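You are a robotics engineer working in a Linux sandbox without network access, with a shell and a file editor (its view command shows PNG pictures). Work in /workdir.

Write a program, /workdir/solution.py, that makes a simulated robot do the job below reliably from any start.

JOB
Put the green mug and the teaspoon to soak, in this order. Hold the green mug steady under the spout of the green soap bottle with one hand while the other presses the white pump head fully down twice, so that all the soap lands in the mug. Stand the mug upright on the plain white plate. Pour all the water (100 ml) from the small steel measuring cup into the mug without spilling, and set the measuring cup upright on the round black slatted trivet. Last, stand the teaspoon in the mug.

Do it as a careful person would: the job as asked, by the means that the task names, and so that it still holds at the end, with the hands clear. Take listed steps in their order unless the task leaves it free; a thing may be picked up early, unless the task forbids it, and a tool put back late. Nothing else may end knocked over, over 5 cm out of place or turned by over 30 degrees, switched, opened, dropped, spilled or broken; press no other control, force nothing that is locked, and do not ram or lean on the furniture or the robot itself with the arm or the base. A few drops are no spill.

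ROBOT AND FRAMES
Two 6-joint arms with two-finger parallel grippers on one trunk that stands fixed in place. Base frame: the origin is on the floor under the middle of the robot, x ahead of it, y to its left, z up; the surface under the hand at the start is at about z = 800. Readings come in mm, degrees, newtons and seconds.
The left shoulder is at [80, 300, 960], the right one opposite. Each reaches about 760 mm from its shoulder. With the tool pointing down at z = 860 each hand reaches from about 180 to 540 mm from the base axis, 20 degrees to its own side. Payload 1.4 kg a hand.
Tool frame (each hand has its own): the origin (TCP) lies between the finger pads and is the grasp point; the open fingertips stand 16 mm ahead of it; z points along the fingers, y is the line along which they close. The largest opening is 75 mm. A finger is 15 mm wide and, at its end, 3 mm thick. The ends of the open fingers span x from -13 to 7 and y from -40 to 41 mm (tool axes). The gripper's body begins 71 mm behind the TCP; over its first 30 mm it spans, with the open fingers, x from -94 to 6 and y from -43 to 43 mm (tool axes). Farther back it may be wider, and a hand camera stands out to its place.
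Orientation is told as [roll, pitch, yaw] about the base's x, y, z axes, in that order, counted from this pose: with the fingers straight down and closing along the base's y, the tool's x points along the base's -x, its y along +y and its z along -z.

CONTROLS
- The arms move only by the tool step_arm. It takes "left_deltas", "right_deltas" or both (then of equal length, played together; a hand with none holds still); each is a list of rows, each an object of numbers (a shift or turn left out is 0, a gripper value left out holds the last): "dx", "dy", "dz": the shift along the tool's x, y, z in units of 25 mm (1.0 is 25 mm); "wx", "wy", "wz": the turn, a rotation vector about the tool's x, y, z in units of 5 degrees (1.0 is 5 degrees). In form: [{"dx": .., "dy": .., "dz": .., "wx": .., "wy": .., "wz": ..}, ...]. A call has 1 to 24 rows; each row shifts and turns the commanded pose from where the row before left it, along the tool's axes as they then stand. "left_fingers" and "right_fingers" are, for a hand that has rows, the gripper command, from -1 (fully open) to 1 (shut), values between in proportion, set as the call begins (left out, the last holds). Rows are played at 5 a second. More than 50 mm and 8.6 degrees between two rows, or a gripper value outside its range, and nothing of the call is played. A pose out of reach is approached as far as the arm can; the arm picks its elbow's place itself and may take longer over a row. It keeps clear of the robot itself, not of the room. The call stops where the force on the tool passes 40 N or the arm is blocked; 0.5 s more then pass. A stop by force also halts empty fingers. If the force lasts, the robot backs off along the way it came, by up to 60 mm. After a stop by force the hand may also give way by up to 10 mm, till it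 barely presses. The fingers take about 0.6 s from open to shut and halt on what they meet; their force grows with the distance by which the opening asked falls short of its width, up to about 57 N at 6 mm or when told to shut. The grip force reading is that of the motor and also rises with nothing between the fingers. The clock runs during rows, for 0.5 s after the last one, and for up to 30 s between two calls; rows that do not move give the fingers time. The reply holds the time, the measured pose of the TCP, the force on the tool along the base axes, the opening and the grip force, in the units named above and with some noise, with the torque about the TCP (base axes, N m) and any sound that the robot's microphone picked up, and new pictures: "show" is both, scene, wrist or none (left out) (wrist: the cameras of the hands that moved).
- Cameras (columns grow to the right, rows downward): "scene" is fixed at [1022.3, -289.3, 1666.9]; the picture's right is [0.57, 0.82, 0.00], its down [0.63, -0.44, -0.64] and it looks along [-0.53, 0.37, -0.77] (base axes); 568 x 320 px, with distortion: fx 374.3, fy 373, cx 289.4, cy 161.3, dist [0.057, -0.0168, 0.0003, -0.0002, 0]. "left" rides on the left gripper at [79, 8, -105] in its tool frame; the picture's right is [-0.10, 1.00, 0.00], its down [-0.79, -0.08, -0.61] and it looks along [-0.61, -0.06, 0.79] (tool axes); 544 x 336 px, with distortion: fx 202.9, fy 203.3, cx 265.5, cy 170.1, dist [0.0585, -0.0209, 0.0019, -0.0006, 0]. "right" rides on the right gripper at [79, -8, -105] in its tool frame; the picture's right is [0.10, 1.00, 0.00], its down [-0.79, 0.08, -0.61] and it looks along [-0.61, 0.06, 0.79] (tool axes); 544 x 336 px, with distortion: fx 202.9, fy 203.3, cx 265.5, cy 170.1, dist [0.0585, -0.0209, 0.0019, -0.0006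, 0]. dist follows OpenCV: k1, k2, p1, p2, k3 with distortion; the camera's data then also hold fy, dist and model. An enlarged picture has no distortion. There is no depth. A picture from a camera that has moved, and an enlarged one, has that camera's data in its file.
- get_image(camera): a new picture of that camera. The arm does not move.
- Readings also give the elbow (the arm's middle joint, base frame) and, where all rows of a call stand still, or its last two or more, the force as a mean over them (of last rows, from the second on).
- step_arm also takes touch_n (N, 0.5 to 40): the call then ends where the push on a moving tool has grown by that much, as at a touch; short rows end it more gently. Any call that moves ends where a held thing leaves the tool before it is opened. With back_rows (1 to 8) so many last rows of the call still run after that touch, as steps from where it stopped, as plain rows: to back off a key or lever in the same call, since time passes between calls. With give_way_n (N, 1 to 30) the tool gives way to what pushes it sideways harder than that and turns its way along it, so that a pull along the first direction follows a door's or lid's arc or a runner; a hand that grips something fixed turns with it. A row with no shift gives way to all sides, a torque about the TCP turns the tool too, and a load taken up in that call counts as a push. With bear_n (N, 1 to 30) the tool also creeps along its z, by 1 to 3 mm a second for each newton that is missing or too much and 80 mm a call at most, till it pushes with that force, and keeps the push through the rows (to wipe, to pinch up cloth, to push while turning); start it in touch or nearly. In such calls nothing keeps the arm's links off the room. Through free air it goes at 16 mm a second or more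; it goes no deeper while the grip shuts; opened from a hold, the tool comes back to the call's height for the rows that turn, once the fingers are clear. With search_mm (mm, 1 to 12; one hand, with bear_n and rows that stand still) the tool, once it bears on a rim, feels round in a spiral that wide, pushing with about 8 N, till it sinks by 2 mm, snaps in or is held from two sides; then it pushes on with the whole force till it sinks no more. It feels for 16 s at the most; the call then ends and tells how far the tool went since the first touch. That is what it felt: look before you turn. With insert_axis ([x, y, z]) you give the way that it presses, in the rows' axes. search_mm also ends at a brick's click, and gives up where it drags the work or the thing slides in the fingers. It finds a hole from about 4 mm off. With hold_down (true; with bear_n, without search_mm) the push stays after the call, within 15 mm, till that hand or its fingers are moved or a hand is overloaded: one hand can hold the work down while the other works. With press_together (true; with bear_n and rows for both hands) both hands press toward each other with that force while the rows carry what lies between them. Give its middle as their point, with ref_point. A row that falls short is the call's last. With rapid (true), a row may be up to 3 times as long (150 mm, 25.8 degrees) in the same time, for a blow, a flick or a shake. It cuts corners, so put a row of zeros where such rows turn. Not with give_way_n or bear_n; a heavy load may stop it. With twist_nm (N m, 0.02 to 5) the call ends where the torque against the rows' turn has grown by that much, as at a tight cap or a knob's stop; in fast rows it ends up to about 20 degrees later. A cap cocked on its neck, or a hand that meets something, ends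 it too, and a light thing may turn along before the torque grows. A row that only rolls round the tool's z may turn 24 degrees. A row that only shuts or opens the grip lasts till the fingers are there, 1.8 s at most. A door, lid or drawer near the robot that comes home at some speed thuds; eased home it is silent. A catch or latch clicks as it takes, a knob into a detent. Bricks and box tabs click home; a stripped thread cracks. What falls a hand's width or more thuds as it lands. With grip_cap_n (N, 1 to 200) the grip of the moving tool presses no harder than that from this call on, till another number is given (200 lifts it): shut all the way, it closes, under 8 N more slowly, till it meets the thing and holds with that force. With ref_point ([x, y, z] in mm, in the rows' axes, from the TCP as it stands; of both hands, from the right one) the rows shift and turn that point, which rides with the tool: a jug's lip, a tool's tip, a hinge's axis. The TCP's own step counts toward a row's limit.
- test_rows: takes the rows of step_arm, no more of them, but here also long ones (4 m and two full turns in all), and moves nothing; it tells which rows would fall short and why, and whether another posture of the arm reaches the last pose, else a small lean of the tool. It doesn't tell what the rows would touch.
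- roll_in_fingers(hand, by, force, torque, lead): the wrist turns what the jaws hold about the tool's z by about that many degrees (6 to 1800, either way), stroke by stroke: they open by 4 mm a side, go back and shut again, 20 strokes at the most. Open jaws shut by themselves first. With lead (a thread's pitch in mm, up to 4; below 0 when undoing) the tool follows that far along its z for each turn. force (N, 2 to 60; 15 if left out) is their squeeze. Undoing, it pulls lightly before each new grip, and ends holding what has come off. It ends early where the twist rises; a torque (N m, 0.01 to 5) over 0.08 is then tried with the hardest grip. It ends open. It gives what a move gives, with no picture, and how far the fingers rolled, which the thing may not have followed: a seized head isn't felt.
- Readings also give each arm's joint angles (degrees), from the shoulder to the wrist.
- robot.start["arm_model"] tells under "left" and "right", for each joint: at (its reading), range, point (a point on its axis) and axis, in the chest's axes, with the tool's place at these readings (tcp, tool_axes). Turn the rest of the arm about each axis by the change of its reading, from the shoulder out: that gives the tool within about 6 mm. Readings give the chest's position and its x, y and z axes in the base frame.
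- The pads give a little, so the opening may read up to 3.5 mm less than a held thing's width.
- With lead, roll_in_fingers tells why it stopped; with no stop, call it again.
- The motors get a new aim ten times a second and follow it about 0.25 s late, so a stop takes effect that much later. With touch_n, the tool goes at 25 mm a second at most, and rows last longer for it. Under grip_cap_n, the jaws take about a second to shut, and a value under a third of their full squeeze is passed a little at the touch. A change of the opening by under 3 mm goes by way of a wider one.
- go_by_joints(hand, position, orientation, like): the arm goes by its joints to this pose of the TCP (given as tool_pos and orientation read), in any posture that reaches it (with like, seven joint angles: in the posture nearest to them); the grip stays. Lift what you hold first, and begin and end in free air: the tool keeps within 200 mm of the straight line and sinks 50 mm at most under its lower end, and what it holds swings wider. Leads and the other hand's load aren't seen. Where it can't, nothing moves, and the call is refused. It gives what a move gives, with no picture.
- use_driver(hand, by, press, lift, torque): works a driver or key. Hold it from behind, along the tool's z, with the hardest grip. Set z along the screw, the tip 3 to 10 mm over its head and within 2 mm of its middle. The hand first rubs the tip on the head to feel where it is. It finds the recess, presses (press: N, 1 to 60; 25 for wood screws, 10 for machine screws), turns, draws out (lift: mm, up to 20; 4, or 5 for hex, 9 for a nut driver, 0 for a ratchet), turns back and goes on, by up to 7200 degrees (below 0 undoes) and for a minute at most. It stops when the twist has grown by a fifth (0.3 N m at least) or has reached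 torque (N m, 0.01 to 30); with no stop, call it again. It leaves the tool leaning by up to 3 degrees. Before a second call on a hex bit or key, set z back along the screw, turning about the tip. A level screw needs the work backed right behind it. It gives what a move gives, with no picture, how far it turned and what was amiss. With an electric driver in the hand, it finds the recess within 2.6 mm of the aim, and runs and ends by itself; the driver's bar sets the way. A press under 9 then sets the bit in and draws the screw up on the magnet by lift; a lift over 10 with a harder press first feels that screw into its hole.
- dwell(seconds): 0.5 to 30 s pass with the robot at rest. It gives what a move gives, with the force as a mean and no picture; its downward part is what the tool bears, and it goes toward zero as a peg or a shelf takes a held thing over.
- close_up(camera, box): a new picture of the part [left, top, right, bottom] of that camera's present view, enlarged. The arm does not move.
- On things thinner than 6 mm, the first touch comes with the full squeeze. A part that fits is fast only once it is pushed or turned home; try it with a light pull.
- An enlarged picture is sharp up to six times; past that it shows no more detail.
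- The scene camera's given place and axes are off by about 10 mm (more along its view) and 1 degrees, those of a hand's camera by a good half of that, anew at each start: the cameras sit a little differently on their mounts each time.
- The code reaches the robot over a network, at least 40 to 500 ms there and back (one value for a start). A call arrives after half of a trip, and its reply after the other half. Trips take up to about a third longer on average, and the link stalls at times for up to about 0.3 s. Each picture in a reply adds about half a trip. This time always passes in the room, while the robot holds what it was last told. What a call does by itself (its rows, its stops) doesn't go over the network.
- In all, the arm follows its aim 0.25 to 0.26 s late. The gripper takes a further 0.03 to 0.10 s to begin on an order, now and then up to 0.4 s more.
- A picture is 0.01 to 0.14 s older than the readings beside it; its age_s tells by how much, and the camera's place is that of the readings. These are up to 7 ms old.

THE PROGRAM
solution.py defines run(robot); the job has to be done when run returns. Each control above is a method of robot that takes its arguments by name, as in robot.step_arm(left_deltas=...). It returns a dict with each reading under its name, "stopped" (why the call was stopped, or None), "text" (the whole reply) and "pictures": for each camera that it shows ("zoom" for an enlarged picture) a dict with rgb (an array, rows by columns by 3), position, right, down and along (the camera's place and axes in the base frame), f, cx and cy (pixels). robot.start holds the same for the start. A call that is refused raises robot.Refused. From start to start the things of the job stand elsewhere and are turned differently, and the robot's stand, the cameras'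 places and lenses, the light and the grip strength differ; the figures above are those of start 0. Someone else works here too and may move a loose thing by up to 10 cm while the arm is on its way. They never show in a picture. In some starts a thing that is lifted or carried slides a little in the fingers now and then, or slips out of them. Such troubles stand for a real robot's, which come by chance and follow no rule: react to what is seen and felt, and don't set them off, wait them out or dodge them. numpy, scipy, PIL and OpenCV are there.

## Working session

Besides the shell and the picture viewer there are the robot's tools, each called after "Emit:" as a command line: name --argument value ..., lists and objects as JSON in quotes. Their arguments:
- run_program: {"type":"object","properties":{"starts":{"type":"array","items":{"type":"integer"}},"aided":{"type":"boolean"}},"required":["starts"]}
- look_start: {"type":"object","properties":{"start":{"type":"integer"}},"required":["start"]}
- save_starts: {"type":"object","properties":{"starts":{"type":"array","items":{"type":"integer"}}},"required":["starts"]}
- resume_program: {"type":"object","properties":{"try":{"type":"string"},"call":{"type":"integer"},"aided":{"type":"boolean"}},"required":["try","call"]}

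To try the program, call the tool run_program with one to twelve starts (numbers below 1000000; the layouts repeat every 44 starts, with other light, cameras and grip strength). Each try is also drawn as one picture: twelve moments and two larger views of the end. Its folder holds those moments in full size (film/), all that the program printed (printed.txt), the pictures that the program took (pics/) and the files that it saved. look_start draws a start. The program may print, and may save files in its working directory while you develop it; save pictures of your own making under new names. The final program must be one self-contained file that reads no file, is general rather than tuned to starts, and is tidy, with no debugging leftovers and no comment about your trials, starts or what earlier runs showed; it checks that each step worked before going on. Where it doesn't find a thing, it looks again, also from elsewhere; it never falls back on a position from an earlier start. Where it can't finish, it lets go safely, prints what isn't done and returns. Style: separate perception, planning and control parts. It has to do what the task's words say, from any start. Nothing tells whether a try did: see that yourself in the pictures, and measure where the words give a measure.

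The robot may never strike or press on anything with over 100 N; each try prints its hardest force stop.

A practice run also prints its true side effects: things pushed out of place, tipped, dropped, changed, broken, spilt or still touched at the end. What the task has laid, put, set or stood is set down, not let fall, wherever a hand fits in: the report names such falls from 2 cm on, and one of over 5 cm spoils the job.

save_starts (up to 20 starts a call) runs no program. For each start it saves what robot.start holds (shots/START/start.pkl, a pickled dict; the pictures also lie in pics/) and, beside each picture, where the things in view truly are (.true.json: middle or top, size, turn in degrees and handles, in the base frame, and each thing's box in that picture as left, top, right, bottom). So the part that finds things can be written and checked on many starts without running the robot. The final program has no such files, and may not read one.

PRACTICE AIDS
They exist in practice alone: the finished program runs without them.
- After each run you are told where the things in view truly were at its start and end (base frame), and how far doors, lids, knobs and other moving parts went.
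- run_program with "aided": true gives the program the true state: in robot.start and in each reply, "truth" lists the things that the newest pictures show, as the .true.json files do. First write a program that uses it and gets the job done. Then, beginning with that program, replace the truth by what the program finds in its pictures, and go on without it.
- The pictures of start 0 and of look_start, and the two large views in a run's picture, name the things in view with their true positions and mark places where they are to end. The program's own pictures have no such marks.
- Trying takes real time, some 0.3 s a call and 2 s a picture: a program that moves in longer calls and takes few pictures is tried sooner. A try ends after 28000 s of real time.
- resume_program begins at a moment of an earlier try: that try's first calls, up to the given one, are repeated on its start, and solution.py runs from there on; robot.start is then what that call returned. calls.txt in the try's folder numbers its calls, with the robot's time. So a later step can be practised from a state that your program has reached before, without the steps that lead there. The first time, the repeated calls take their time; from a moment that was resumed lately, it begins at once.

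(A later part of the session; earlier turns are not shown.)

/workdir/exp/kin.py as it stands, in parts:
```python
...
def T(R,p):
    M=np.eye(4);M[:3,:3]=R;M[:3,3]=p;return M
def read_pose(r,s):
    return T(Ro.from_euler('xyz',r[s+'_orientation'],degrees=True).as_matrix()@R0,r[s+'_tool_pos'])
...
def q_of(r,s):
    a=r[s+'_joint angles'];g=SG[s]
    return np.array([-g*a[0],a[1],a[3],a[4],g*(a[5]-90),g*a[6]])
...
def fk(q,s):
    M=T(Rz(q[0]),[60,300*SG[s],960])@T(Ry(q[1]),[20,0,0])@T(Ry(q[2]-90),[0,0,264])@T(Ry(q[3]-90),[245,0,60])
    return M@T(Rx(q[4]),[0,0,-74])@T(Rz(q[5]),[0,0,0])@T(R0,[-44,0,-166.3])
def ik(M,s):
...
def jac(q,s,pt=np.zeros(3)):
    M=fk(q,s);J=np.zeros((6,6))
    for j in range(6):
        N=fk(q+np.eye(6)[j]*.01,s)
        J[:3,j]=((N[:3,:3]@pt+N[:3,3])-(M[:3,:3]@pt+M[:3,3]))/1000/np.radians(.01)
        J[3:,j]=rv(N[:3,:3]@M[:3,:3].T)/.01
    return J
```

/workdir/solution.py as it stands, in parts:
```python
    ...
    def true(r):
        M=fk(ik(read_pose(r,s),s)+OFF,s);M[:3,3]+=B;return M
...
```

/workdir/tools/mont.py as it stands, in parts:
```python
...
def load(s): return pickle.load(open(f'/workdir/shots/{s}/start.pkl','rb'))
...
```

```bash
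cd /workdir && for d in 009 010 011; do echo == $d; cat runs/${d}_start21/res.txt runs/${d}_start21/printed.txt 2>/dev/null | cut -c1-260 | head -40; done; grep -n "bear" runs/0{09,10,11}_start21/solution.py
```

```text
== 009
Traceback (most recent call last):
  File "solution.py", line 27, in run
    go(tip(1020));r=go(tip(982),fix=3,lin=True);m.zoom([570,-50,970],47)
    ~~^^^^^^^^^^^
  File "solution.py", line 11, in go
    C=tocmd(M);r=m.go(s,C,**kw);kw.pop('show',0)
  File "solution.py", line 7, in tocmd
    M=M.copy();M[:3,3]-=B;return fk(ik(M,s)-OFF,s)
                                    ~~~~~~~^~~~
TypeError: unsupported operand type(s) for -: 'NoneType' and 'float'
== 010
58 6 tip [580.4 -49.6 979.9] dq [ 0.3 -0.6 -0.2  0.1 -0.4 -0.4] F [-2.7, 2.1, 0.7] [0.02, 0.0, 0.05] [0.2] [([580.0, -50.0, 866.0], 0)] None
58 12 tip [582.5 -51.4 979.1] dq [ 0.2 -0.8 -0.3 -0.8 -0.4 -0.4] F [3.0, -2.6, 3.5] [0.03, 0.03, 0.0] [0.9] [([580.0, -50.0, 866.0], 0)] None
58 18 tip [584.4 -52.6 978.4] dq [ 0.2 -1.  -0.5 -1.3 -0.4 -0.4] F [5.9, -4.1, 3.8] [0.1, 0.07, 0.0] [1.6] [([580.0, -50.0, 866.0], 0)] None
58 24 tip [586.1 -54.  977.8] dq [ 0.2 -1.  -1.  -1.5 -0.4 -0.4] F [2.8, -1.8, 2.6] [0.09, 0.05, -0.03] [1.7] [([580.0, -50.0, 866.0], 0)] None
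58 30 tip [588.3 -55.6 977.1] dq [ 0.2 -1.2 -1.  -2.5 -0.3 -0.4] F [3.2, -1.7, 4.5] [0.03, 0.02, 0.01] [2.5] [([580.0, -50.0, 866.0], 0)] None
58 36 tip [589.6 -56.  975.2] dq [ 0.2 -1.4 -1.1 -2.7 -0.3 -0.4] F [2.5, -1.7, 4.3] [0.0, -0.02, -0.04] [3.4] [([580.0, -50.0, 866.0], 0)] None
58 42 tip [590.5 -56.9 974.5] dq [ 0.2 -1.7 -1.2 -3.  -0.3 -0.4] F [3.3, -1.4, 5.8] [0.05, -0.05, -0.02] [4.1] [([580.0, -50.0, 866.0], 1)] None
58 48 tip [592.2 -58.  973.9] dq [ 0.2 -2.  -1.3 -3.6 -0.2 -0.4] F [3.7, -1.2, 5.5] [-0.02, 0.01, -0.04] [4.8] [([581.0, -51.0, 867.0], 1)] None
58 54 tip [593.9 -58.8 974.2] dq [ 0.2 -2.2 -1.6 -3.8 -0.3 -0.4] F [1.4, -0.8, 5.5] [0.0, -0.01, 0.0] [4.8] [([582.0, -51.0, 867.0], 2)] None
58 60 tip [595.  -60.2 973.8] dq [ 0.2 -2.6 -1.5 -4.5 -0.3 -0.4] F [-2.8, 3.4, 6.7] [-0.02, 0.0, -0.01] [5.2] [([582.0, -52.0, 867.0], 2)] None
58 66 tip [596.1 -60.5 973.4] dq [ 0.2 -2.9 -1.6 -4.8 -0.4 -0.4] F [2.0, -1.0, 6.7] [0.04, 0.0, -0.01] [5.6] [([583.0, -52.0, 868.0], 3)] None
58 72 tip [597.4 -61.2 973.4] dq [ 0.2 -3.3 -1.6 -5.2 -0.2 -0.3] F [0.3, 0.0, 7.6] [0.03, 0.02, 0.0] [5.8] [([583.0, -52.0, 868.0], 3)] None
58 78 tip [599.2 -62.  972.7] dq [ 0.2 -3.6 -1.6 -5.8 -0.3 -0.4] F [0.0, 0.7, 8.9] [0.0, 0.01, -0.01] [6.2] [([584.0, -53.0, 868.0], 4)] None
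58 84 tip [605.3 -65.2 980.6] dq [ 0.3 -3.7 -2.  -8.  -0.3 -0.1] F [0.4, -0.1, 0.7] [-0.08, -0.12, 0.04] [-0.0] [([583.0, -51.0, 866.0], 0)] stopped in row 1 (left hand): the arm was blocked (hand on something outside); the commanded pose is now the measured o
clock: 30.4
left_tool_pos: [610.6, -54.2, 972.8]
left_orientation: [4.0, -66.6, -37.6]
left_contact_force: [0.4, -0.1, 0.7]
left_torque: [-0.08, -0.12, 0.04]
left_gripper_width: 5.4
left_grip_force: 0.1
left_joint angles: [32.8, 43.8, 0.0, 69.5, 0.1, 89.6, -1.9]
left_elbow: [229.8, 190.0, 1151.0]
ri
back [ 7.6 -3.9 61.1]
85 6 tip [582.3 -51.8 979.7] dq [ 0.3 -2.7 -3.9 -6.7 -0.6 -0.4] F [-0.8, 1.3, 2.4] [0.05, 0.05, -0.05] [0.2] [([583.0, -51.0, 866.0], 0)] None
85 12 tip [584.  -52.7 979.1] dq [ 0.3 -2.8 -4.1 -7.3 -0.6 -0.4] F [-0.2, -0.1, 2.2] [0.05, 0.02, -0.03] [0.6] [([583.0, -51.0, 866.0], 0)] None
85 18 tip [585.6 -54.1 977.8] dq [ 0.3 -2.9 -4.5 -7.6 -0.8 -0.4] F [-5.5, 3.7, 4.0] [0.05, 0.04, -0.03] [1.5] [([583.0, -51.0, 866.0], 0)] None
85 24 tip [587.6 -54.4 977.1] dq [ 0.3 -3.  -4.8 -8.  -0.7 -0.4] F [-5.9, 4.2, 3.5] [0.02, -0.01, 0.02] [2.3] [([583.0, -51.0, 866.0], 0)] None
85 30 tip [589.4 -55.6 976.8] dq [ 0.3 -3.  -5.1 -8.7 -0.7 -0.4] F [-7.1, 4.8, 2.9] [0.07, 0.08, -0.05] [2.9] [([584.0, -51.0, 867.0], 1)] None
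85 36 tip [590.3 -56.7 976.3] dq [ 0.3 -3.2 -5.1 -9.3 -0.7 -0.4] F [-4.2, 2.2, 4.1] [0.03, 0.01, -0.06] [3.2] [([584.0, -51.0, 867.0], 1)] None
85 42 tip [592.  -57.5 976.2] dq [ 0.3 -3.5 -5.5 -9.5 -0.7 -0.4] F [-5.2, 2.5, 4.1] [0.03, 0.0, -0.03] [3.5] [([584.0, -51.0, 867.0], 1)] None
85 48 tip [593.9 -59.1 976. ] dq [ 0.2 -3.5 -6.  -9.7 -0.6 -0.4] F [-6.3, 4.0, 5.3] [0.05, 0.07, -0.01] [4.2] [([585.0, -52.0, 867.0], 1)] None
85 54 tip [596.6 -60.7 976.4] dq [  0.3  -3.4  -6.7 -10.2  -0.6  -0.4] F [-4.0, 3.2, 6.0] [0.08, 0.09, -0.01] [4.5] [([586.0, -53.0, 868.0], 3)] None
85 60 tip [598.1 -61.5 977. ] dq [  0.3  -3.7  -6.9 -10.6  -0.6  -0.4] F [-5.1, 3.5, 6.7] [0.02, 0.06, -0.01] [4.9] [([586.0, -53.0, 868.0], 3)] None
85 66 tip [600.6 -63.  977.5] dq [  0.3  -3.6  -7.5 -11.2  -0.6  -0.4] F [-5.5, 2.4, 6.8] [0.06, 0.06, 0.02] [5.4] [([587.0, -54.0, 869.0], 4)] None
85 72 tip [602.9 -64.7 978. ] dq [  0.3  -3.7  -8.1 -11.5  -0.6  -0.4] F [-6.5, 3.2, 7.8] [0.03, 0.03, -0.01] [5.8] [([588.0, -54.0, 869.0], 5)] None
85 78 tip [605.4 -66.7 988.1] dq [  0.3  -3.8  -8.7 -13.6  -0.6  -0.2] F [0.7, -1.1, -0.3] [-0.11, -0.09, 0.01] [-0.0] [([586.0, -53.0, 866.0], 0)] stopped in row 1 (left hand): the arm was blocked (hand on something outside); the commanded pose is now the mea
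clock: 56.9
left_tool_pos: [617.2, -59.7, 970.1]
== 011
58 6 17.0 tip [588.6 -55.2 977.3] dq [ 0.1 -0.8  4.3 -7.6  0.  -0.3] F [3.2, -2.5, 3.5] [0.06, 0.02, 0.0] [2.2] [([580.0, -50.0, 866.0], 0)] None ["left joints allow a turn about the tool's z of: [110.0, -120.0]"]
58 12 19.6 tip [596.2 -60.6 973.9] dq [  0.   -1.2   9.4 -16.9   0.1  -0.3] F [2.3, -0.2, 5.7] [0.01, -0.03, -0.03] [5.3] [([583.0, -52.0, 868.0], 3)] None ["left joints allow a turn about the tool's z of: [110.0, -120.0]"]
58 20 25.1 tip [624.1 -78.5 979.5] dq [  0.    2.5  15.5 -41.6   0.2   0.3] F [-0.2, 0.5, -0.2] [-0.14, -0.1, 0.04] [-0.0] [([580.0, -49.0, 866.0], 0)] stopped in row 20 (left hand): the arm was blocked (hand on something outside); the commanded pose is now th
back [ 600.2  -62.8 1029.8]
runs/011_start21/solution.py:30:            r=robot.step_arm(left_deltas=[{}]*(8 if f<20 else 20),bear_n=f,insert_axis=down,hold_down=True,show='scene');M=true(r)
```

```bash
cd /workdir
ls runs/005_start21/pics | head -50 | tr '\n' ' '; echo; ls runs/008_start21/pics | tr '\n' ' '; cat tools/grid.py; python - <<'E'
import json,glob,numpy as np
from collections import defaultdict
D=defaultdict(list)
for n in range(44):
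    t={}
    for f in glob.glob(f'/workdir/shots/{n}/pics/*.true.json'):
        for x in json.load(open(f))['things']: t[x['name']]=x
    b=t['soap bottle'];a=np.radians(b['yaw']);R=np.array([[np.cos(a),np.sin(a)],[-np.sin(a),np.cos(a)]])
    for k,x in t.items():
        if 'size' in x: D[k].append(list(R@(np.array(x['centre'][:2])-b['centre'][:2]))+x['size']+x['foot_top_z'])
for k,v in D.items():
    v=np.array(v);print(k,len(v),v.min(0).round()[:2],v.max(0).round()[:2],v[0,2:])
E
```

```text
000_left.json 000_left.png 000_right.json 000_right.png 000_scene.json 000_scene.png 001_zoom.json 001_zoom.png 002_zoom.json 002_zoom.png 003_zoom.json 003_zoom.png 004_zoom.json 004_zoom.png 005_zoom.json 005_zoom.png 006_zoom.json 006_zoom.png 007_zoom.json 007_zoom.png 008_zoom.json 008_zoom.png 009_zoom.json 009_zoom.png 011_left.json 011_left.png 
000_left.json 000_left.png 000_right.json 000_right.png 000_scene.json 000_scene.png 007_left.json 007_left.png 008_zoom.json 008_zoom.png 009_zoom.json 009_zoom.png 012_left.json 012_left.png 013_zoom.json 013_zoom.png 014_zoom.json 014_zoom.png 017_left.json 017_left.png 018_zoom.json 018_zoom.png 019_zoom.json 019_zoom.png 023_left.json 023_left.png 024_zoom.json 024_zoom.png 025_zoom.json 025_zoom.png 029_left.json 029_left.png 030_zoom.json 030_zoom.png 031_zoom.json 031_zoom.png 032_zoom.json 032_zoom.png 036_left.json 036_left.png 038_zoom.json 038_zoom.png 039_zoom.json 039_zoom.png 043_left.json 043_left.png 044_zoom.json 044_zoom.png 045_zoom.json 045_zoom.png 049_left.json 049_left.png 050_zoom.json 050_zoom.png import sys,cv2,numpy as np
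# grid.py out cols scale files...
out,cols,sc=sys.argv[1],int(sys.argv[2]),float(sys.argv[3])
ims=[]
for f in sys.argv[4:]:
    im=cv2.imread(f)
    im=cv2.resize(im,None,fx=sc,fy=sc,interpolation=cv2.INTER_AREA if sc<1 else cv2.INTER_CUBIC)
    cv2.putText(im,f.split('/')[-1][:-4],(3,14),0,0.5,(0,0,255),1)
    ims.append(im)
H=max(i.shape[0] for i in ims);W=max(i.shape[1] for i in ims)
ims=[cv2.copyMakeBorder(i,0,H-i.shape[0],0,W-i.shape[1],0) for i in ims]
while len(ims)%cols: ims.append(ims[0]*0)
cv2.imwrite(out,np.vstack([np.hstack(ims[i:i+cols]) for i in range(0,len(ims),cols)]))Traceback (most recent call last):
  File "<stdin>", line 8, in <module>
KeyError: 'soap bottle'
```

```bash
cd /workdir && python tools/grid.py view/a.png 3 0.9 runs/005_start21/pics/00[1-9]_zoom.png; python - <<'E'
import json,glob,numpy as np
from collections import defaultdict
D=defaultdict(list)
for n in range(60):
    t={}
    for f in glob.glob(f'/workdir/shots/{n}/pics/*.true.json'):
        for x in json.load(open(f))['things']: t[x['name']]=x
    miss=[k for k in ['soap bottle','mug','measuring cup','teaspoon','trivet','side plate'] if k not in t]
    if miss: print(n,miss)
    if 'soap bottle' not in t: continue
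    b=t['soap bottle'];a=np.radians(b['yaw']);R=np.array([[np.cos(a),np.sin(a)],[-np.sin(a),np.cos(a)]])
    for k,x in t.items():
        if 'size' in x: D[k].append(list(R@(np.array(x['centre'][:2])-b['centre'][:2]))+x['size']+x['foot_top_z'])
for k,v in D.items():
    v=np.array(v);print(k,len(v),v.min(0).round()[:2],v.max(0).round()[:2],v[0,2:])
E
```

```text
4 ['soap bottle']
27 ['soap bottle']
29 ['soap bottle']
42 ['soap bottle']
48 ['soap bottle']
mug 55 [-236.  -61.] [-88. 118.] [116.  78.  95. 800. 895.]
side plate 55 [-208. -264.] [ -90. -164.] [200. 197.  20. 800. 820.]
measuring cup 55 [-235.  139.] [-53. 372.] [165.  78.  52. 800. 852.]
trivet 55 [139.  75.] [238. 141.] [180. 180.  18. 800. 818.]
teaspoon 55 [-50. 130.] [ 74. 398.] [140.  29.  14. 800. 814.]
kitchen roll 49 [-211. -450.] [-210. -450.] [ 112.  112.  230.  800. 1030.]
frying pan 25 [ 156. -416.] [ 156. -416.] [417. 223.  80. 800. 880.]
soap bottle 55 [0. 0.] [0. 0.] [ 80.  80. 132. 800. 932.]
plastic cup 49 [ 192. -224.] [ 193. -224.] [166. 127.  75. 803. 878.]
small tray 49 [ 186. -174.] [ 187. -174.] [290. 205.  20. 800. 820.]
skimmer 13 [-180. -750.] [-180. -750.] [344. 105.  19. 800. 819.]
measuring jug 51 [199. 349.] [200. 350.] [173. 120. 145. 800. 945.]
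probe thermometer 5 [ 350. -190.] [ 350. -190.] [215.  19.  16. 803. 822.]
tongs 6 [ -45. -755.] [ -45. -755.] [269.  45.  30. 800. 830.]
oil bottle 2 [ -130. -1000.] [ -130. -1000.] [  75.   75.  263.  800. 1063.]
```

View /workdir/view/a.png

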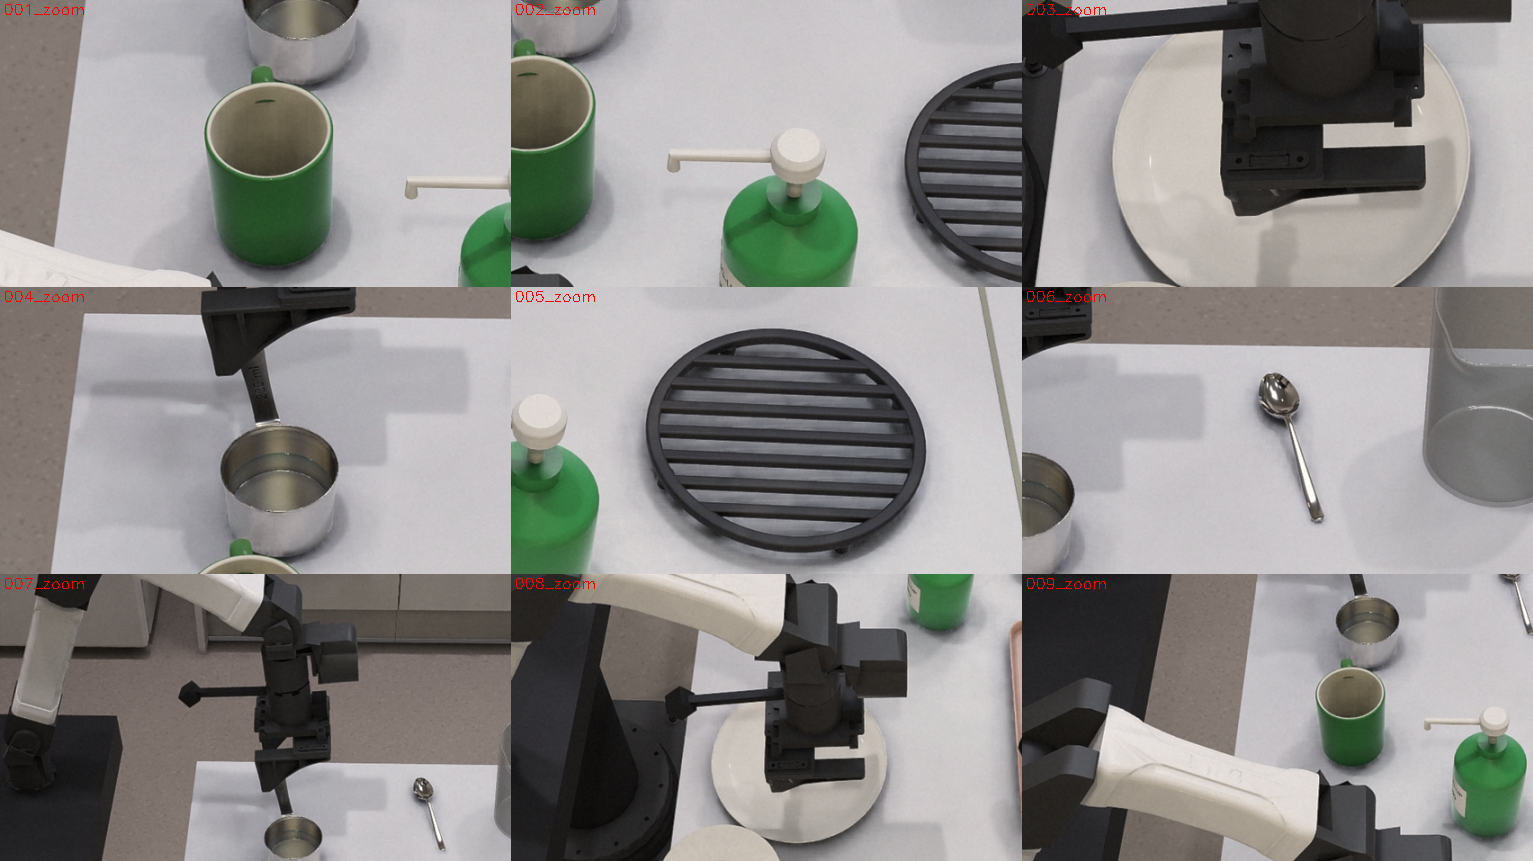

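```bash
cd /workdir && python - <<'E'
import sys;sys.path.insert(0,'exp')
from kin import *
import pickle
np.set_printoptions(precision=2,suppress=True,linewidth=200)
for run in ('007_start21','007_start3'):
    L=pickle.load(open(f'runs/{run}/log.pkl','rb'))
    prev=ik(read_pose(L[0],'left'),'left');E=[];D=[];Q=[]
    for r in L[1:]:
        if r.get('side')!='left': continue
        c=ik(r['cmd'],'left');q=ik(read_pose(r,'left'),'left')
        E.append(q-c);D.append(c-prev);Q.append(q);prev=q
    E,D,Q=map(np.array,(E,D,Q))
    print(run,len(E))
    for j in range(6):
        m=abs(D[:,j])>2
        p=E[m&(D[:,j]>0),j];n=E[m&(D[:,j]<0),j]
        print(j,'pos',len(p),p.mean().round(2),p.std().round(2),'neg',len(n),n.mean().round(2),n.std().round(2))
    for j in (1,2,3):
        o=np.argsort(D[:,j]);print(np.c_[D[o,j],E[o,j]][::2].T)
E
```

```text
007_start21 58
0 pos 19 -0.11 0.11 neg 17 0.18 0.13
1 pos 21 -0.54 0.31 neg 14 0.43 0.38
2 pos 20 -0.4 0.32 neg 18 0.53 0.26
3 pos 21 -0.17 0.48 neg 17 0.49 0.47
4 pos 20 -0.54 0.15 neg 18 0.35 0.16
5 pos 17 -0.4 0.21 neg 22 0.34 0.13
[[-57.58 -25.65 -17.62 -13.72 -11.17  -5.89  -3.84  -1.98  -1.69  -0.72  -0.4   -0.17   0.05   0.26   0.35   0.57   0.82   0.87   1.15   2.52   3.54   4.42   5.74   6.89   8.28  12.84  16.15  20.66
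   25.61]
 [ -0.83   0.5    0.45   0.41   0.52   0.4    0.73   0.94   0.12   0.7    0.47   0.21  -0.02  -0.31  -0.35  -0.55  -0.77  -0.71  -0.91  -0.53  -1.04  -0.48  -0.56  -0.61  -0.35  -1.    -0.59  -0.55
   -0.96]]
[[-30.35 -27.72 -24.91 -17.81 -14.33 -13.12 -11.09  -7.41  -4.2   -1.41  -1.32  -1.16  -0.74  -0.22   0.16   0.74   0.79   0.99   1.09   2.14   3.23   6.75   7.45   9.29  10.57  11.89  14.09  14.46
   28.24]
 [  0.11   0.48   0.38   0.36   0.42   0.39   0.2    1.11   0.44   0.56   0.52   0.69   0.53   0.1   -0.13  -0.54  -0.44  -0.25   0.23  -0.29  -0.67  -0.56  -0.24  -0.41  -0.58  -0.51  -0.46  -0.78
   -0.37]]
[[-37.86 -25.91 -23.28 -17.55 -15.83 -14.31 -12.82 -11.69  -7.21  -1.15  -1.09  -0.79  -0.67  -0.51  -0.38  -0.27   0.74   0.82   1.29   2.55   3.55   6.89   9.88  11.4   16.05  16.58  19.61  20.24
   25.76]
 [  0.91   0.79  -1.12   0.68   0.24   0.83   0.72   0.74   0.51   0.61   0.64   0.58   0.77   0.51   0.44   0.28  -0.34  -0.23  -0.22   0.13   0.18  -0.03  -0.33  -0.26  -0.41  -0.04  -0.59  -0.38
   -0.71]]
007_start3 58
0 pos 19 -0.28 0.15 neg 17 0.25 0.17
1 pos 21 -0.62 0.38 neg 15 0.56 0.29
2 pos 19 -0.49 0.27 neg 18 0.5 0.86
3 pos 20 -0.22 0.43 neg 18 0.35 0.33
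4 pos 20 -0.33 0.2 neg 18 0.34 0.17
5 pos 17 -0.29 0.15 neg 21 0.33 0.2
[[-57.6  -26.25 -17.49 -13.94 -11.05  -6.29  -3.72  -2.19  -1.89  -0.64  -0.31  -0.05   0.15   0.42   0.48   0.67   0.77   1.04   1.53   2.38   3.5    4.28   5.53   6.87   8.21  12.42  15.47  21.01
   25.86]
 [  0.24   0.72   0.43   1.2    0.2    0.43   1.14   0.44   0.38   0.69   0.3    0.11  -0.22  -0.35  -0.38  -0.63  -0.78  -0.61  -0.32  -0.52  -0.45  -0.34  -0.42  -0.4   -0.55  -0.81  -0.58  -0.83
   -1.14]]
[[-29.07 -27.37 -24.39 -18.52 -14.24 -13.71 -11.39  -7.54  -4.64  -1.91  -1.42  -1.19  -0.82  -0.62  -0.22   0.47   0.72   0.84   1.02   1.55   3.88   5.94   7.35   8.33  10.9   12.05  14.11  15.72
   29.05]
 [ -2.22   0.67   0.7    0.55   0.96   0.19   0.46   0.44  -0.95   0.82   0.88   0.51   0.82   0.46   0.14  -0.33  -0.13  -0.5   -0.51   0.32  -0.69  -0.31  -0.89  -0.56  -0.54  -0.45  -0.45   0.03
   -0.89]]
[[-38.93 -25.62 -21.1  -17.91 -15.56 -13.66 -12.41 -11.36  -7.14  -1.07  -0.91  -0.58  -0.52  -0.17  -0.03   0.22   0.76   0.84   1.38   2.7    4.13   6.91   9.15  11.42  15.57  17.17  19.64  20.71
   26.21]
 [  0.5    0.38   0.53   0.39   0.65   0.63   0.71  -0.09  -0.34   0.41   0.53   0.27   0.42   0.14   0.13  -0.03  -0.23  -0.26   0.27  -0.11  -0.38  -0.5    0.75  -0.58  -0.23  -0.33  -0.22  -0.2
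    0.08]]
```

```bash
mkdir -p /workdir/src && cd /workdir/src && cat > a_geometry.py <<'E'
"""Soak a mug and a teaspoon: soap, plate, water, trivet, spoon.

The file has five parts: geometry, perception, planning, control and the job itself.
Lengths are in mm, angles in degrees, forces in N. Poses are 4x4 matrices in the base frame.
"""
from dataclasses import dataclass, field

import cv2
import numpy as np
from scipy.spatial.transform import Rotation

# ======================================================================================
# GEOMETRY: poses, the arms, the things of the job
# ======================================================================================

TABLE_Z = 800.0
SIDES = ("left", "right")
SIGN = {"left": 1.0, "right": -1.0}
UP = np.array([0.0, 0.0, 1.0])


class Trouble(Exception):
    """A step did not work out; it may be tried again."""


class GiveUp(Exception):
    """The job cannot be finished."""


def other_side(side):
    return "right" if side == "left" else "left"


def wrap(angle):
    return (np.asarray(angle) + 180.0) % 360.0 - 180.0


def length(vectors):
    return np.linalg.norm(vectors, axis=-1)


def direction(azimuth):
    """Horizontal unit vectors."""
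    a = np.radians(azimuth)
    return np.stack([np.cos(a), np.sin(a), np.zeros_like(a)], -1)


def azimuth_of(vectors):
    return np.degrees(np.arctan2(vectors[..., 1], vectors[..., 0]))


def shift(offset):
    offset = np.asarray(offset, float)
    result = np.tile(np.eye(4), offset.shape[:-1] + (1, 1))
    result[..., :3, 3] = offset
    return result


def turn(axis, angle):
    """Turn about the x, y or z axis."""
    angle = np.radians(np.asarray(angle, float))
    i, j = {"x": (1, 2), "y": (2, 0), "z": (0, 1)}[axis]
    result = np.tile(np.eye(4), angle.shape + (1, 1))
    result[..., i, i] = result[..., j, j] = np.cos(angle)
    result[..., j, i] = np.sin(angle)
    result[..., i, j] = -np.sin(angle)
    return result


def twist(six):
    """Pose from a shift and a rotation vector."""
    six = np.asarray(six, float)
    result = shift(six[..., :3])
    matrices = Rotation.from_rotvec(np.radians(six[..., 3:]).reshape(-1, 3)).as_matrix()
    result[..., :3, :3] = matrices.reshape(six.shape[:-1] + (3, 3))
    return result


def untwist(poses):
    """Shift and rotation vector of a pose."""
    vectors = Rotation.from_matrix(poses[..., :3, :3].reshape(-1, 3, 3)).as_rotvec()
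    return np.concatenate([poses[..., :3, 3], np.degrees(vectors).reshape(poses.shape[:-2] + (3,))], -1)


def inverse(poses):
    result = np.zeros_like(poses)
    result[..., :3, :3] = np.swapaxes(poses[..., :3, :3], -1, -2)
    result[..., :3, 3] = -(result[..., :3, :3] @ poses[..., :3, 3:])[..., 0]
    result[..., 3, 3] = 1.0
    return result


def carry(poses, points):
    """Points given in a frame, seen from the frame's parent."""
    points = np.asarray(points, float)
    if points.ndim == 1:
        return poses[..., :3, :3] @ points + poses[..., :3, 3]
    return points @ np.swapaxes(poses[..., :3, :3], -1, -2) + poses[..., None, :3, 3]


def standing(x, y, yaw=0.0, z=TABLE_Z):
    """Pose of a thing that stands upright."""
    x, y, yaw, z = np.broadcast_arrays(x, y, yaw, z)
    return shift(np.stack([x, y, z], -1)) @ turn("z", yaw)


def yaw_of(poses):
    return azimuth_of(poses[..., :3, 0])


def lean_of(poses):
    return np.degrees(np.arccos(np.clip(poses[..., 2, 2], -1.0, 1.0)))


def between(first, last, count):
    """Evenly spaced poses on the straight way from one pose to another."""
    return first @ twist(np.linspace(0.0, 1.0, count)[:, None] * untwist(inverse(first) @ last))


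# ---- The arm. Joints: base yaw, shoulder, elbow, wrist pitch, wrist side, roll. ----

FINGERS_DOWN = np.diag([-1.0, 1.0, -1.0, 1.0])
UPPER_ARM = 264.0
FOREARM = np.array([245.0, 0.0, 60.0])
SHOULDER_OFFSET = 20.0
WRIST_LINK = 74.0
WRIST_TO_TCP = np.array([44.0, 0.0, 166.3])
JOINT_LOW = np.array([-130.0, -86.0, 16.0, -87.0, -87.0, -117.0])
JOINT_HIGH = np.array([130.0, 116.0, 173.0, 87.0, 87.0, 117.0])
STIFFNESS = np.array([80.0, 80.0, 80.0, 10.0, 10.0, 10.0])
DEADBAND = np.array([0.2, 0.55, 0.48, 0.4, 0.4, 0.35])


def arm_root(side):
    return np.array([60.0, 300.0 * SIGN[side], 960.0])


def pointing(position, heading, tilt):
    """Tool pose whose fingers close level and tilt from straight down toward a heading."""
    return shift(position) @ turn("z", heading) @ turn("y", -np.asarray(tilt, float)) @ FINGERS_DOWN


def link_poses(joints, side):
    """Frames of the six joints, and the tool's."""
    q = np.moveaxis(np.asarray(joints, float), -1, 0)
    base = shift(arm_root(side)) @ turn("z", q[0])
    upper = base @ shift([SHOULDER_OFFSET, 0, 0]) @ turn("y", q[1])
    fore = upper @ shift([0, 0, UPPER_ARM]) @ turn("y", q[2] - 90.0)
    pitch = fore @ shift(FOREARM) @ turn("y", q[3] - 90.0)
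    wrist = pitch @ shift([0, 0, -WRIST_LINK]) @ turn("x", q[4])
    roll = wrist @ turn("z", q[5])
    return base, upper, fore, pitch, wrist, roll, roll @ FINGERS_DOWN @ shift(WRIST_TO_TCP)


def forward(joints, side):
    return link_poses(joints, side)[-1]


def backward(poses, side):
    """Joint angles for tool poses; NaN where the wrist is out of reach."""
    wrist = carry(poses, -WRIST_TO_TCP) - arm_root(side)
    yaw = azimuth_of(wrist)
    hand = turn("z", -yaw) @ poses @ FINGERS_DOWN
    pitch = np.arctan2(hand[..., 0, 2], hand[..., 2, 2])
    sideways = np.degrees(np.arcsin(np.clip(-hand[..., 1, 2], -1.0, 1.0)))
    roll = np.degrees(np.arctan2(hand[..., 1, 0], hand[..., 1, 1]))
    out = length(wrist[..., :2]) - SHOULDER_OFFSET + WRIST_LINK * np.sin(pitch)
    up = wrist[..., 2] + WRIST_LINK * np.cos(pitch)
    fore = length(FOREARM)
    cosine = (out ** 2 + up ** 2 - UPPER_ARM ** 2 - fore ** 2) / (2.0 * UPPER_ARM * fore)
    bend = np.arccos(np.where(np.abs(cosine) <= 1.0, cosine, np.nan))
    shoulder = np.degrees(np.arctan2(out, up) - np.arctan2(fore * np.sin(bend), UPPER_ARM + fore * np.cos(bend)))
    elbow = np.degrees(bend + np.arctan2(FOREARM[2], FOREARM[0]))
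    return np.stack([yaw, shoulder, elbow, wrap(np.degrees(pitch) + 180.0 - shoulder - elbow), sideways, roll], -1)


def joint_room(joints):
    """Degrees left to the nearest joint limit; negative where there is no solution."""
    room = np.minimum(joints - JOINT_LOW, JOINT_HIGH - joints).min(-1)
    return np.where(np.isnan(room), -99.0, room)


def joint_sag(joints, side, point, weight):
    """How far the soft joints give under a weight that hangs at a point of the tool."""
    *frames, tool = link_poses(joints, side)
    where = carry(tool, point)
    torques = [(np.cross(where - frame[..., :3, 3], -UP) * frame[..., :3, axis]).sum(-1)
               for frame, axis in zip(frames, (2, 1, 1, 1, 0, 2))]
    return np.degrees(np.stack(torques, -1) / 1000.0 / STIFFNESS) * np.asarray(weight)[..., None]


def read_joints(reply, side):
    rotation = Rotation.from_euler("xyz", reply[side + "_orientation"], degrees=True)
    tool = twist(np.r_[reply[side + "_tool_pos"], np.degrees(rotation.as_rotvec())]) @ FINGERS_DOWN
    joints = backward(tool, side)
    if np.isnan(joints).any() or joints[2] < 30.0:
        a, sign = reply[side + "_joint angles"], SIGN[side]
        joints = np.array([-sign * a[0], a[1], a[3], a[4], sign * (a[5] - 90.0), sign * a[6]])
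    return joints
E
cd /workdir && python - <<'E'
import sys;sys.path[:0]=['src','exp']
from a_geometry import *
import kin,pickle
np.set_printoptions(precision=3,suppress=True,linewidth=200)
rng=np.random.default_rng(0);Q=rng.uniform([-80,-20,20,-80,-80,-110],[80,80,150,80,80,110],(5,6))
for s in SIDES:
    print(abs(forward(Q,s)-np.array([kin.fk(q,s) for q in Q])).max(),abs(backward(forward(Q,s),s)-Q).max(1))
    print(joint_sag(Q[0],s,[1,2,3],2.0),np.degrees(kin.jac(Q[0],s,np.array([1,2,3.]))[:3].T@[0,0,-2]/STIFFNESS))
st=pickle.load(open('shots/0/start.pkl','rb'));print(read_joints(st,'left'),kin.q_of(st,'left'))
E
```

```text
2.2737367544323206e-13 [0. 0. 0. 0. 0.]
[ 0.    -0.058 -0.104 -1.75   0.818  0.357] [ 0.    -0.058 -0.104 -1.749  0.818  0.357]
2.2737367544323206e-13 [0. 0. 0. 0. 0.]
[ 0.    -0.058 -0.104 -1.75   0.818  0.357] [ 0.    -0.058 -0.104 -1.749  0.818  0.357]
[-0.263 26.738 93.323 59.839  0.099 -0.337] [-0.2 26.7 93.3 59.9  0.1 -0.4]
```

```bash
cd /workdir/src && cat > d_control.py <<'E'
from a_geometry import *  # dev-only

# ======================================================================================
# CONTROL: moving the soft arms
# ======================================================================================

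ROW_SHIFT, ROW_TURN, ROW_JOINT = 42.0, 7.0, 7.0
MAX_ROWS, EASE_ROWS = 24, 3
FULL_OPENING = 75.0


class Arm:
    """One arm. Paths are joint angles as the motors read them.

    The command leads each joint by its friction and is raised by the sag under the load.
    """

    def __init__(self, robot, side):
        self.robot, self.side = robot, side
        self.load_point, self.load = np.zeros(3), 0.0
        self._read(robot.start)
        self._forget_command()

    def _read(self, reply):
        self.reply = reply
        self.joints = read_joints(reply, self.side)
        self.opening = reply[self.side + "_gripper_width"]

    def _forget_command(self):
        self.aim, self.goal = self.joints.copy(), self.joints.copy()
        self.lead, self.bias = np.zeros(6), np.zeros(6)

    def _sag(self, joints, load):
        return joint_sag(joints, self.side, self.load_point, load)

    def rows(self, aims):
        """Rows of step_arm that take the command through these joint angles."""
        poses = forward(np.vstack([self.aim, aims]), self.side)
        steps = untwist(inverse(poses[:-1]) @ poses[1:]) / np.repeat([25.0, 5.0], 3)
        return [dict(zip(("dx", "dy", "dz", "wx", "wy", "wz"), map(float, step))) for step in steps]

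    def _play(self, aims, **options):
        reply = self.robot.step_arm(**{self.side + "_deltas": self.rows(aims)}, **options)
        self._read(reply)
        self.aim = aims[-1]
        if reply["stopped"]:
            self._forget_command()
            raise Trouble(f"the {self.side} arm was stopped: {reply['stopped']}")

    def follow(self, path, speed=1.0, load=None):
        """Go along a path; with load, the weight that is borne changes to it on the way."""
        path = np.vstack([self.goal, path])
        loads = np.linspace(self.load, self.load if load is None else load, len(path))
        leads = [self.lead]
        for step in np.diff(path, axis=0):
            leads.append(np.clip(leads[-1] + 2.0 * step, -DEADBAND, DEADBAND))
        aims = np.vstack([self.aim, (path + self.bias + leads - self._sag(path, loads))[1:]])
        aims = np.clip(aims, JOINT_LOW - [0, 1, 1.5, 0.7, 0.7, 0.7], JOINT_HIGH + 0.7)
        poses = forward(aims, self.side)
        steps = untwist(inverse(poses[:-1]) @ poses[1:])
        cost = np.max([length(steps[:, :3]) / ROW_SHIFT, length(steps[:, 3:]) / ROW_TURN,
                       np.abs(np.diff(aims, axis=0)).max(1) / ROW_JOINT], axis=0) / speed
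        progress = np.r_[0.0, np.cumsum(cost + 1e-6)]
        self.goal, self.lead, self.load = path[-1], leads[-1], loads[-1]
        calls = int(np.ceil(progress[-1] / (MAX_ROWS - EASE_ROWS - 1)))
        for call in range(calls):
            share = progress[-1] / calls
            count = int(np.ceil(share)) + (EASE_ROWS if share > 0.4 else 1)
            pace = np.minimum(np.minimum(np.arange(count), np.arange(count)[::-1]) + 1.0, EASE_ROWS + 1)
            at = share * (call + np.cumsum(pace) / pace.sum())
            self._play(np.stack([np.interp(at, progress, column) for column in aims.T], -1))

    def miss(self):
        """How far the tool reads from where it should be."""
        return length(forward(self.joints, self.side)[:3, 3] - forward(self.goal, self.side)[:3, 3])

    def settle(self, within=2.0, tries=3):
        """Nudge the command until the joints read what they should."""
        for _ in range(tries):
            error = self.goal - self.joints
            if self.miss() < within and np.abs(error).max() < within / 2.0:
                return
            way = np.sign(error) * (np.abs(error) > 0.3 * DEADBAND)
            slack = np.where(way == 0, 0.0, way * DEADBAND - self.lead)
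            self.bias += np.where(np.abs(slack) < 0.5 * DEADBAND, 0.9 * error * np.abs(way),
                                  way * np.maximum(np.abs(error) - np.abs(slack), 0.0))
            self.lead = self.lead + slack
            self.follow(self.goal[None], 0.5)

    def fingers(self, opening, force=200.0):
        """Open to a width; at zero, shut with at most that force."""
        command = float(np.clip(1.0 - 2.0 * opening / FULL_OPENING, -1.0, 1.0))
        self._play(np.tile(self.aim, (6, 1)), grip_cap_n=force, **{self.side + "_fingers": command})

    def weight(self):
        """The load as the lag of the wrist's joints tells it."""
        unit = self._sag(self.joints, 1.0)
        lag = self.joints - self.aim + self.lead
        return float(unit @ lag / (unit @ unit))
E
cd /workdir && cat > exp/base21.py <<'E'
import sys; sys.path[:0]=['/workdir/src','/workdir/exp']
from d_control import *
import pickle
np.set_printoptions(precision=1,suppress=True,linewidth=200)
class X:
    OFF=np.array([0.76,0.29,0.72,-5.75,-1.34,0.98]);B=np.array([-27,-1.75,5.4])
    def __init__(s,robot):
        s.robot=robot;s.a=Arm(robot,'left');s.o=open('res.txt','w');s.truth={t['name']:t for t in robot.start['truth']};s.log=[]
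    def p(s,*a): print(*a,file=s.o,flush=True)
    def q(s,M): return backward(shift(-s.B)@M,'left')-s.OFF
    def true(s,q=None): return shift(s.B)@forward((s.a.joints if q is None else q)+s.OFF,'left')
    def path(s,P,fix=False,**kw):
        Q=s.q(P)
        if joint_room(Q).min()<0: s.p('UNREACH',Q[joint_room(Q).argmin()]);raise GiveUp('x')
        s.a.follow(Q[1:],**kw);m=s.a.miss()
        if fix: s.a.settle()
        s.p('  t',s.a.reply['clock'],'miss %.1f -> %.1f'%(m,s.a.miss()),'dq',s.a.joints-s.a.goal,'bias',s.a.bias,'W %.2f'%s.a.weight(),'w',s.a.opening)
    def line(s,M,**kw): s.path(between(s.true(s.a.goal),M,30),**kw)
    def joint(s,M,**kw): s.path(s.true(np.linspace(s.a.goal,s.q(M),30)),**kw)
    def look(s,tag,name,at=None,wrist=True,half=60):
        r=s.robot.get_image(camera='scene');s.truth.update({t['name']:t for t in r['truth']})
        if wrist:
            w=s.robot.get_image(camera='left');s.truth.update({t['name']:t for t in w['truth']});cv2.imwrite(f'{tag}_w.png',w['pictures']['left']['rgb'][...,::-1]);s.log.append((tag,w))
        t=s.truth[name];s.p(tag,t['centre'],t['yaw'],'tilt',t['tilt'],t.get('handles'),'tcp',s.true()[:3,3],'w',s.a.opening,{k:v for k,v in t.items() if k not in('name','centre','yaw','tilt','handles','size')})
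        sc=s.robot.start['pictures']['scene'];d=(s.true()[:3,3] if at is None else np.array(at))-sc['position']; z=d@sc['along']
        u,v=sc['cx']+sc['f']*(d@sc['right'])/z, sc['cy']+sc['f']*(d@sc['down'])/z;h=half*320/568
        r=s.robot.close_up(camera='scene',box=[int(u-half),int(v-h),int(u+half),int(v+h)]);cv2.imwrite(f'{tag}_z.png',r['pictures']['zoom']['rgb'][...,::-1]);s.log.append((tag,r))
    def pose(s,name):
        t=s.truth[name];off={'mug':19,'measuring cup':43.5}.get(name,0);c=np.array(t['centre'])-off*direction(t['yaw']);return standing(c[0],c[1],t['yaw'])
    def park(s):
        b=Arm(s.robot,'right');P=forward(b.goal,'right')
        b.follow(backward(between(P,shift([0,0,100])@P,10),'right'));b.follow(np.linspace(b.goal,backward(pointing([250,-420,1150],-30,50),'right'),20))
        s.line(shift([0,0,100])@s.true(s.a.goal))
    def done(s): pickle.dump(s.log,open('log.pkl','wb'))
E
cat > solution.py <<'E'
import sys; sys.path[:0]=['/workdir/exp']
from base21 import *
def run(robot):
    x=X(robot);a=x.a;x.park()
    def trial(tag,G,opening,W=3.0):
        O=x.pose('mug');M=G(O)
        x.joint(shift([0,0,70])@M,fix=True);a.fingers(opening)
        x.line(M,speed=.4,fix=True);x.look(tag+'0','mug')
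        a.fingers(0);x.p('closed',a.opening,a.reply['left_grip_force'],a.joints-a.goal)
        x.look(tag+'1','mug')
        a.load_point=carry(inverse(M)@O,[5,0,45])
        x.line(shift([0,0,5])@M,speed=.3,load=W)
        x.line(shift([0,0,50])@M,speed=.3,fix=True);x.look(tag+'2','mug')
        x.line(shift([0,-60,70])@M,speed=.7);x.line(shift([0,0,20])@M,speed=.7,fix=True);x.look(tag+'3','mug',wrist=False)
        x.line(M,speed=.3);a.bias[:]=0;x.line(shift([0,0,-2])@M,speed=.3,load=0);x.look(tag+'4','mug',wrist=False)
        a.fingers(opening);x.line(shift([0,0,70])@M,speed=.5);x.look(tag+'5','mug',wrist=False)
    def wall(head,tilt,sgn,depth):
        return lambda O: pointing(O[:3,3]+37*direction(head+90*sgn)+[0,0,95-depth],head,tilt)
    trial('w45_',wall(-35,45,-1,6),36)
    trial('w60_',wall(-50,60,-1,8),36)
    def handle(O):
        h=yaw_of(O)+180;return pointing(O[:3,3]-64*direction(h)+[0,0,68],h,35)
    trial('h35_',handle,44)
    x.done()
E
```

```text
(no output)
```

Emit:
run_program --starts '[21]' --aided true

```text
start 21: the program ran to its end; ended at 124 s after 90 calls; force stops 0; side effects: none; picture: runs/016_start21/film.png
truly, at the start (base frame, mm): mug middle [420.0, 62.0, 847.0], turned 97.0 degrees; soap pump middle [569.0, -50.0, 965.0], slid to -0.0 (shut 0.0, open 13.0); side plate middle [417.0, -276.0, 810.0], turned -165.0 degrees; measuring cup middle [426.0, 239.0, 826.0], turned 103.0 degrees; trivet middle [751.0, 61.0, 809.0], turned 178.0 degrees; teaspoon middle [629.0, 291.0, 807.0], turned 102.0 degrees; kitchen roll middle [370.0, -500.0, 915.0], turned 90.0 degrees; soap bottle middle [580.0, -50.0, 866.0], turned 0.0 degrees; plastic cup middle [773.0, -274.0, 841.0], turned 65.0 degrees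; measuring jug middle [780.0, 300.0, 872.0], turned 50.0 degrees; small tray middle [767.0, -224.0, 810.0], turned 90.0 degrees; frying pan middle [736.0, -466.0, 840.0], turned 109.0 degrees
truly, at the end (base frame, mm): mug middle [428.0, 61.0, 847.0], turned 95.0 degrees; soap pump middle [569.0, -50.0, 965.0], slid to -0.0 (shut 0.0, open 13.0); side plate middle [417.0, -276.0, 810.0], turned -165.0 degrees; measuring cup middle [426.0, 239.0, 826.0], turned 103.0 degrees; trivet middle [751.0, 61.0, 809.0], turned 178.0 degrees; teaspoon middle [629.0, 291.0, 807.0], turned 102.0 degrees; soap bottle middle [580.0, -50.0, 866.0], turned 0.0 degrees; kitchen roll middle [370.0, -500.0, 915.0], turned 90.0 degrees; measuring jug middle [780.0, 300.0, 872.0], turned 50.0 degrees
truly, parts that move: soap pump slides from 0 (shut) to 13 (open) mm: -0 at the start, -0 to -0 on the way, -0 at the end
```

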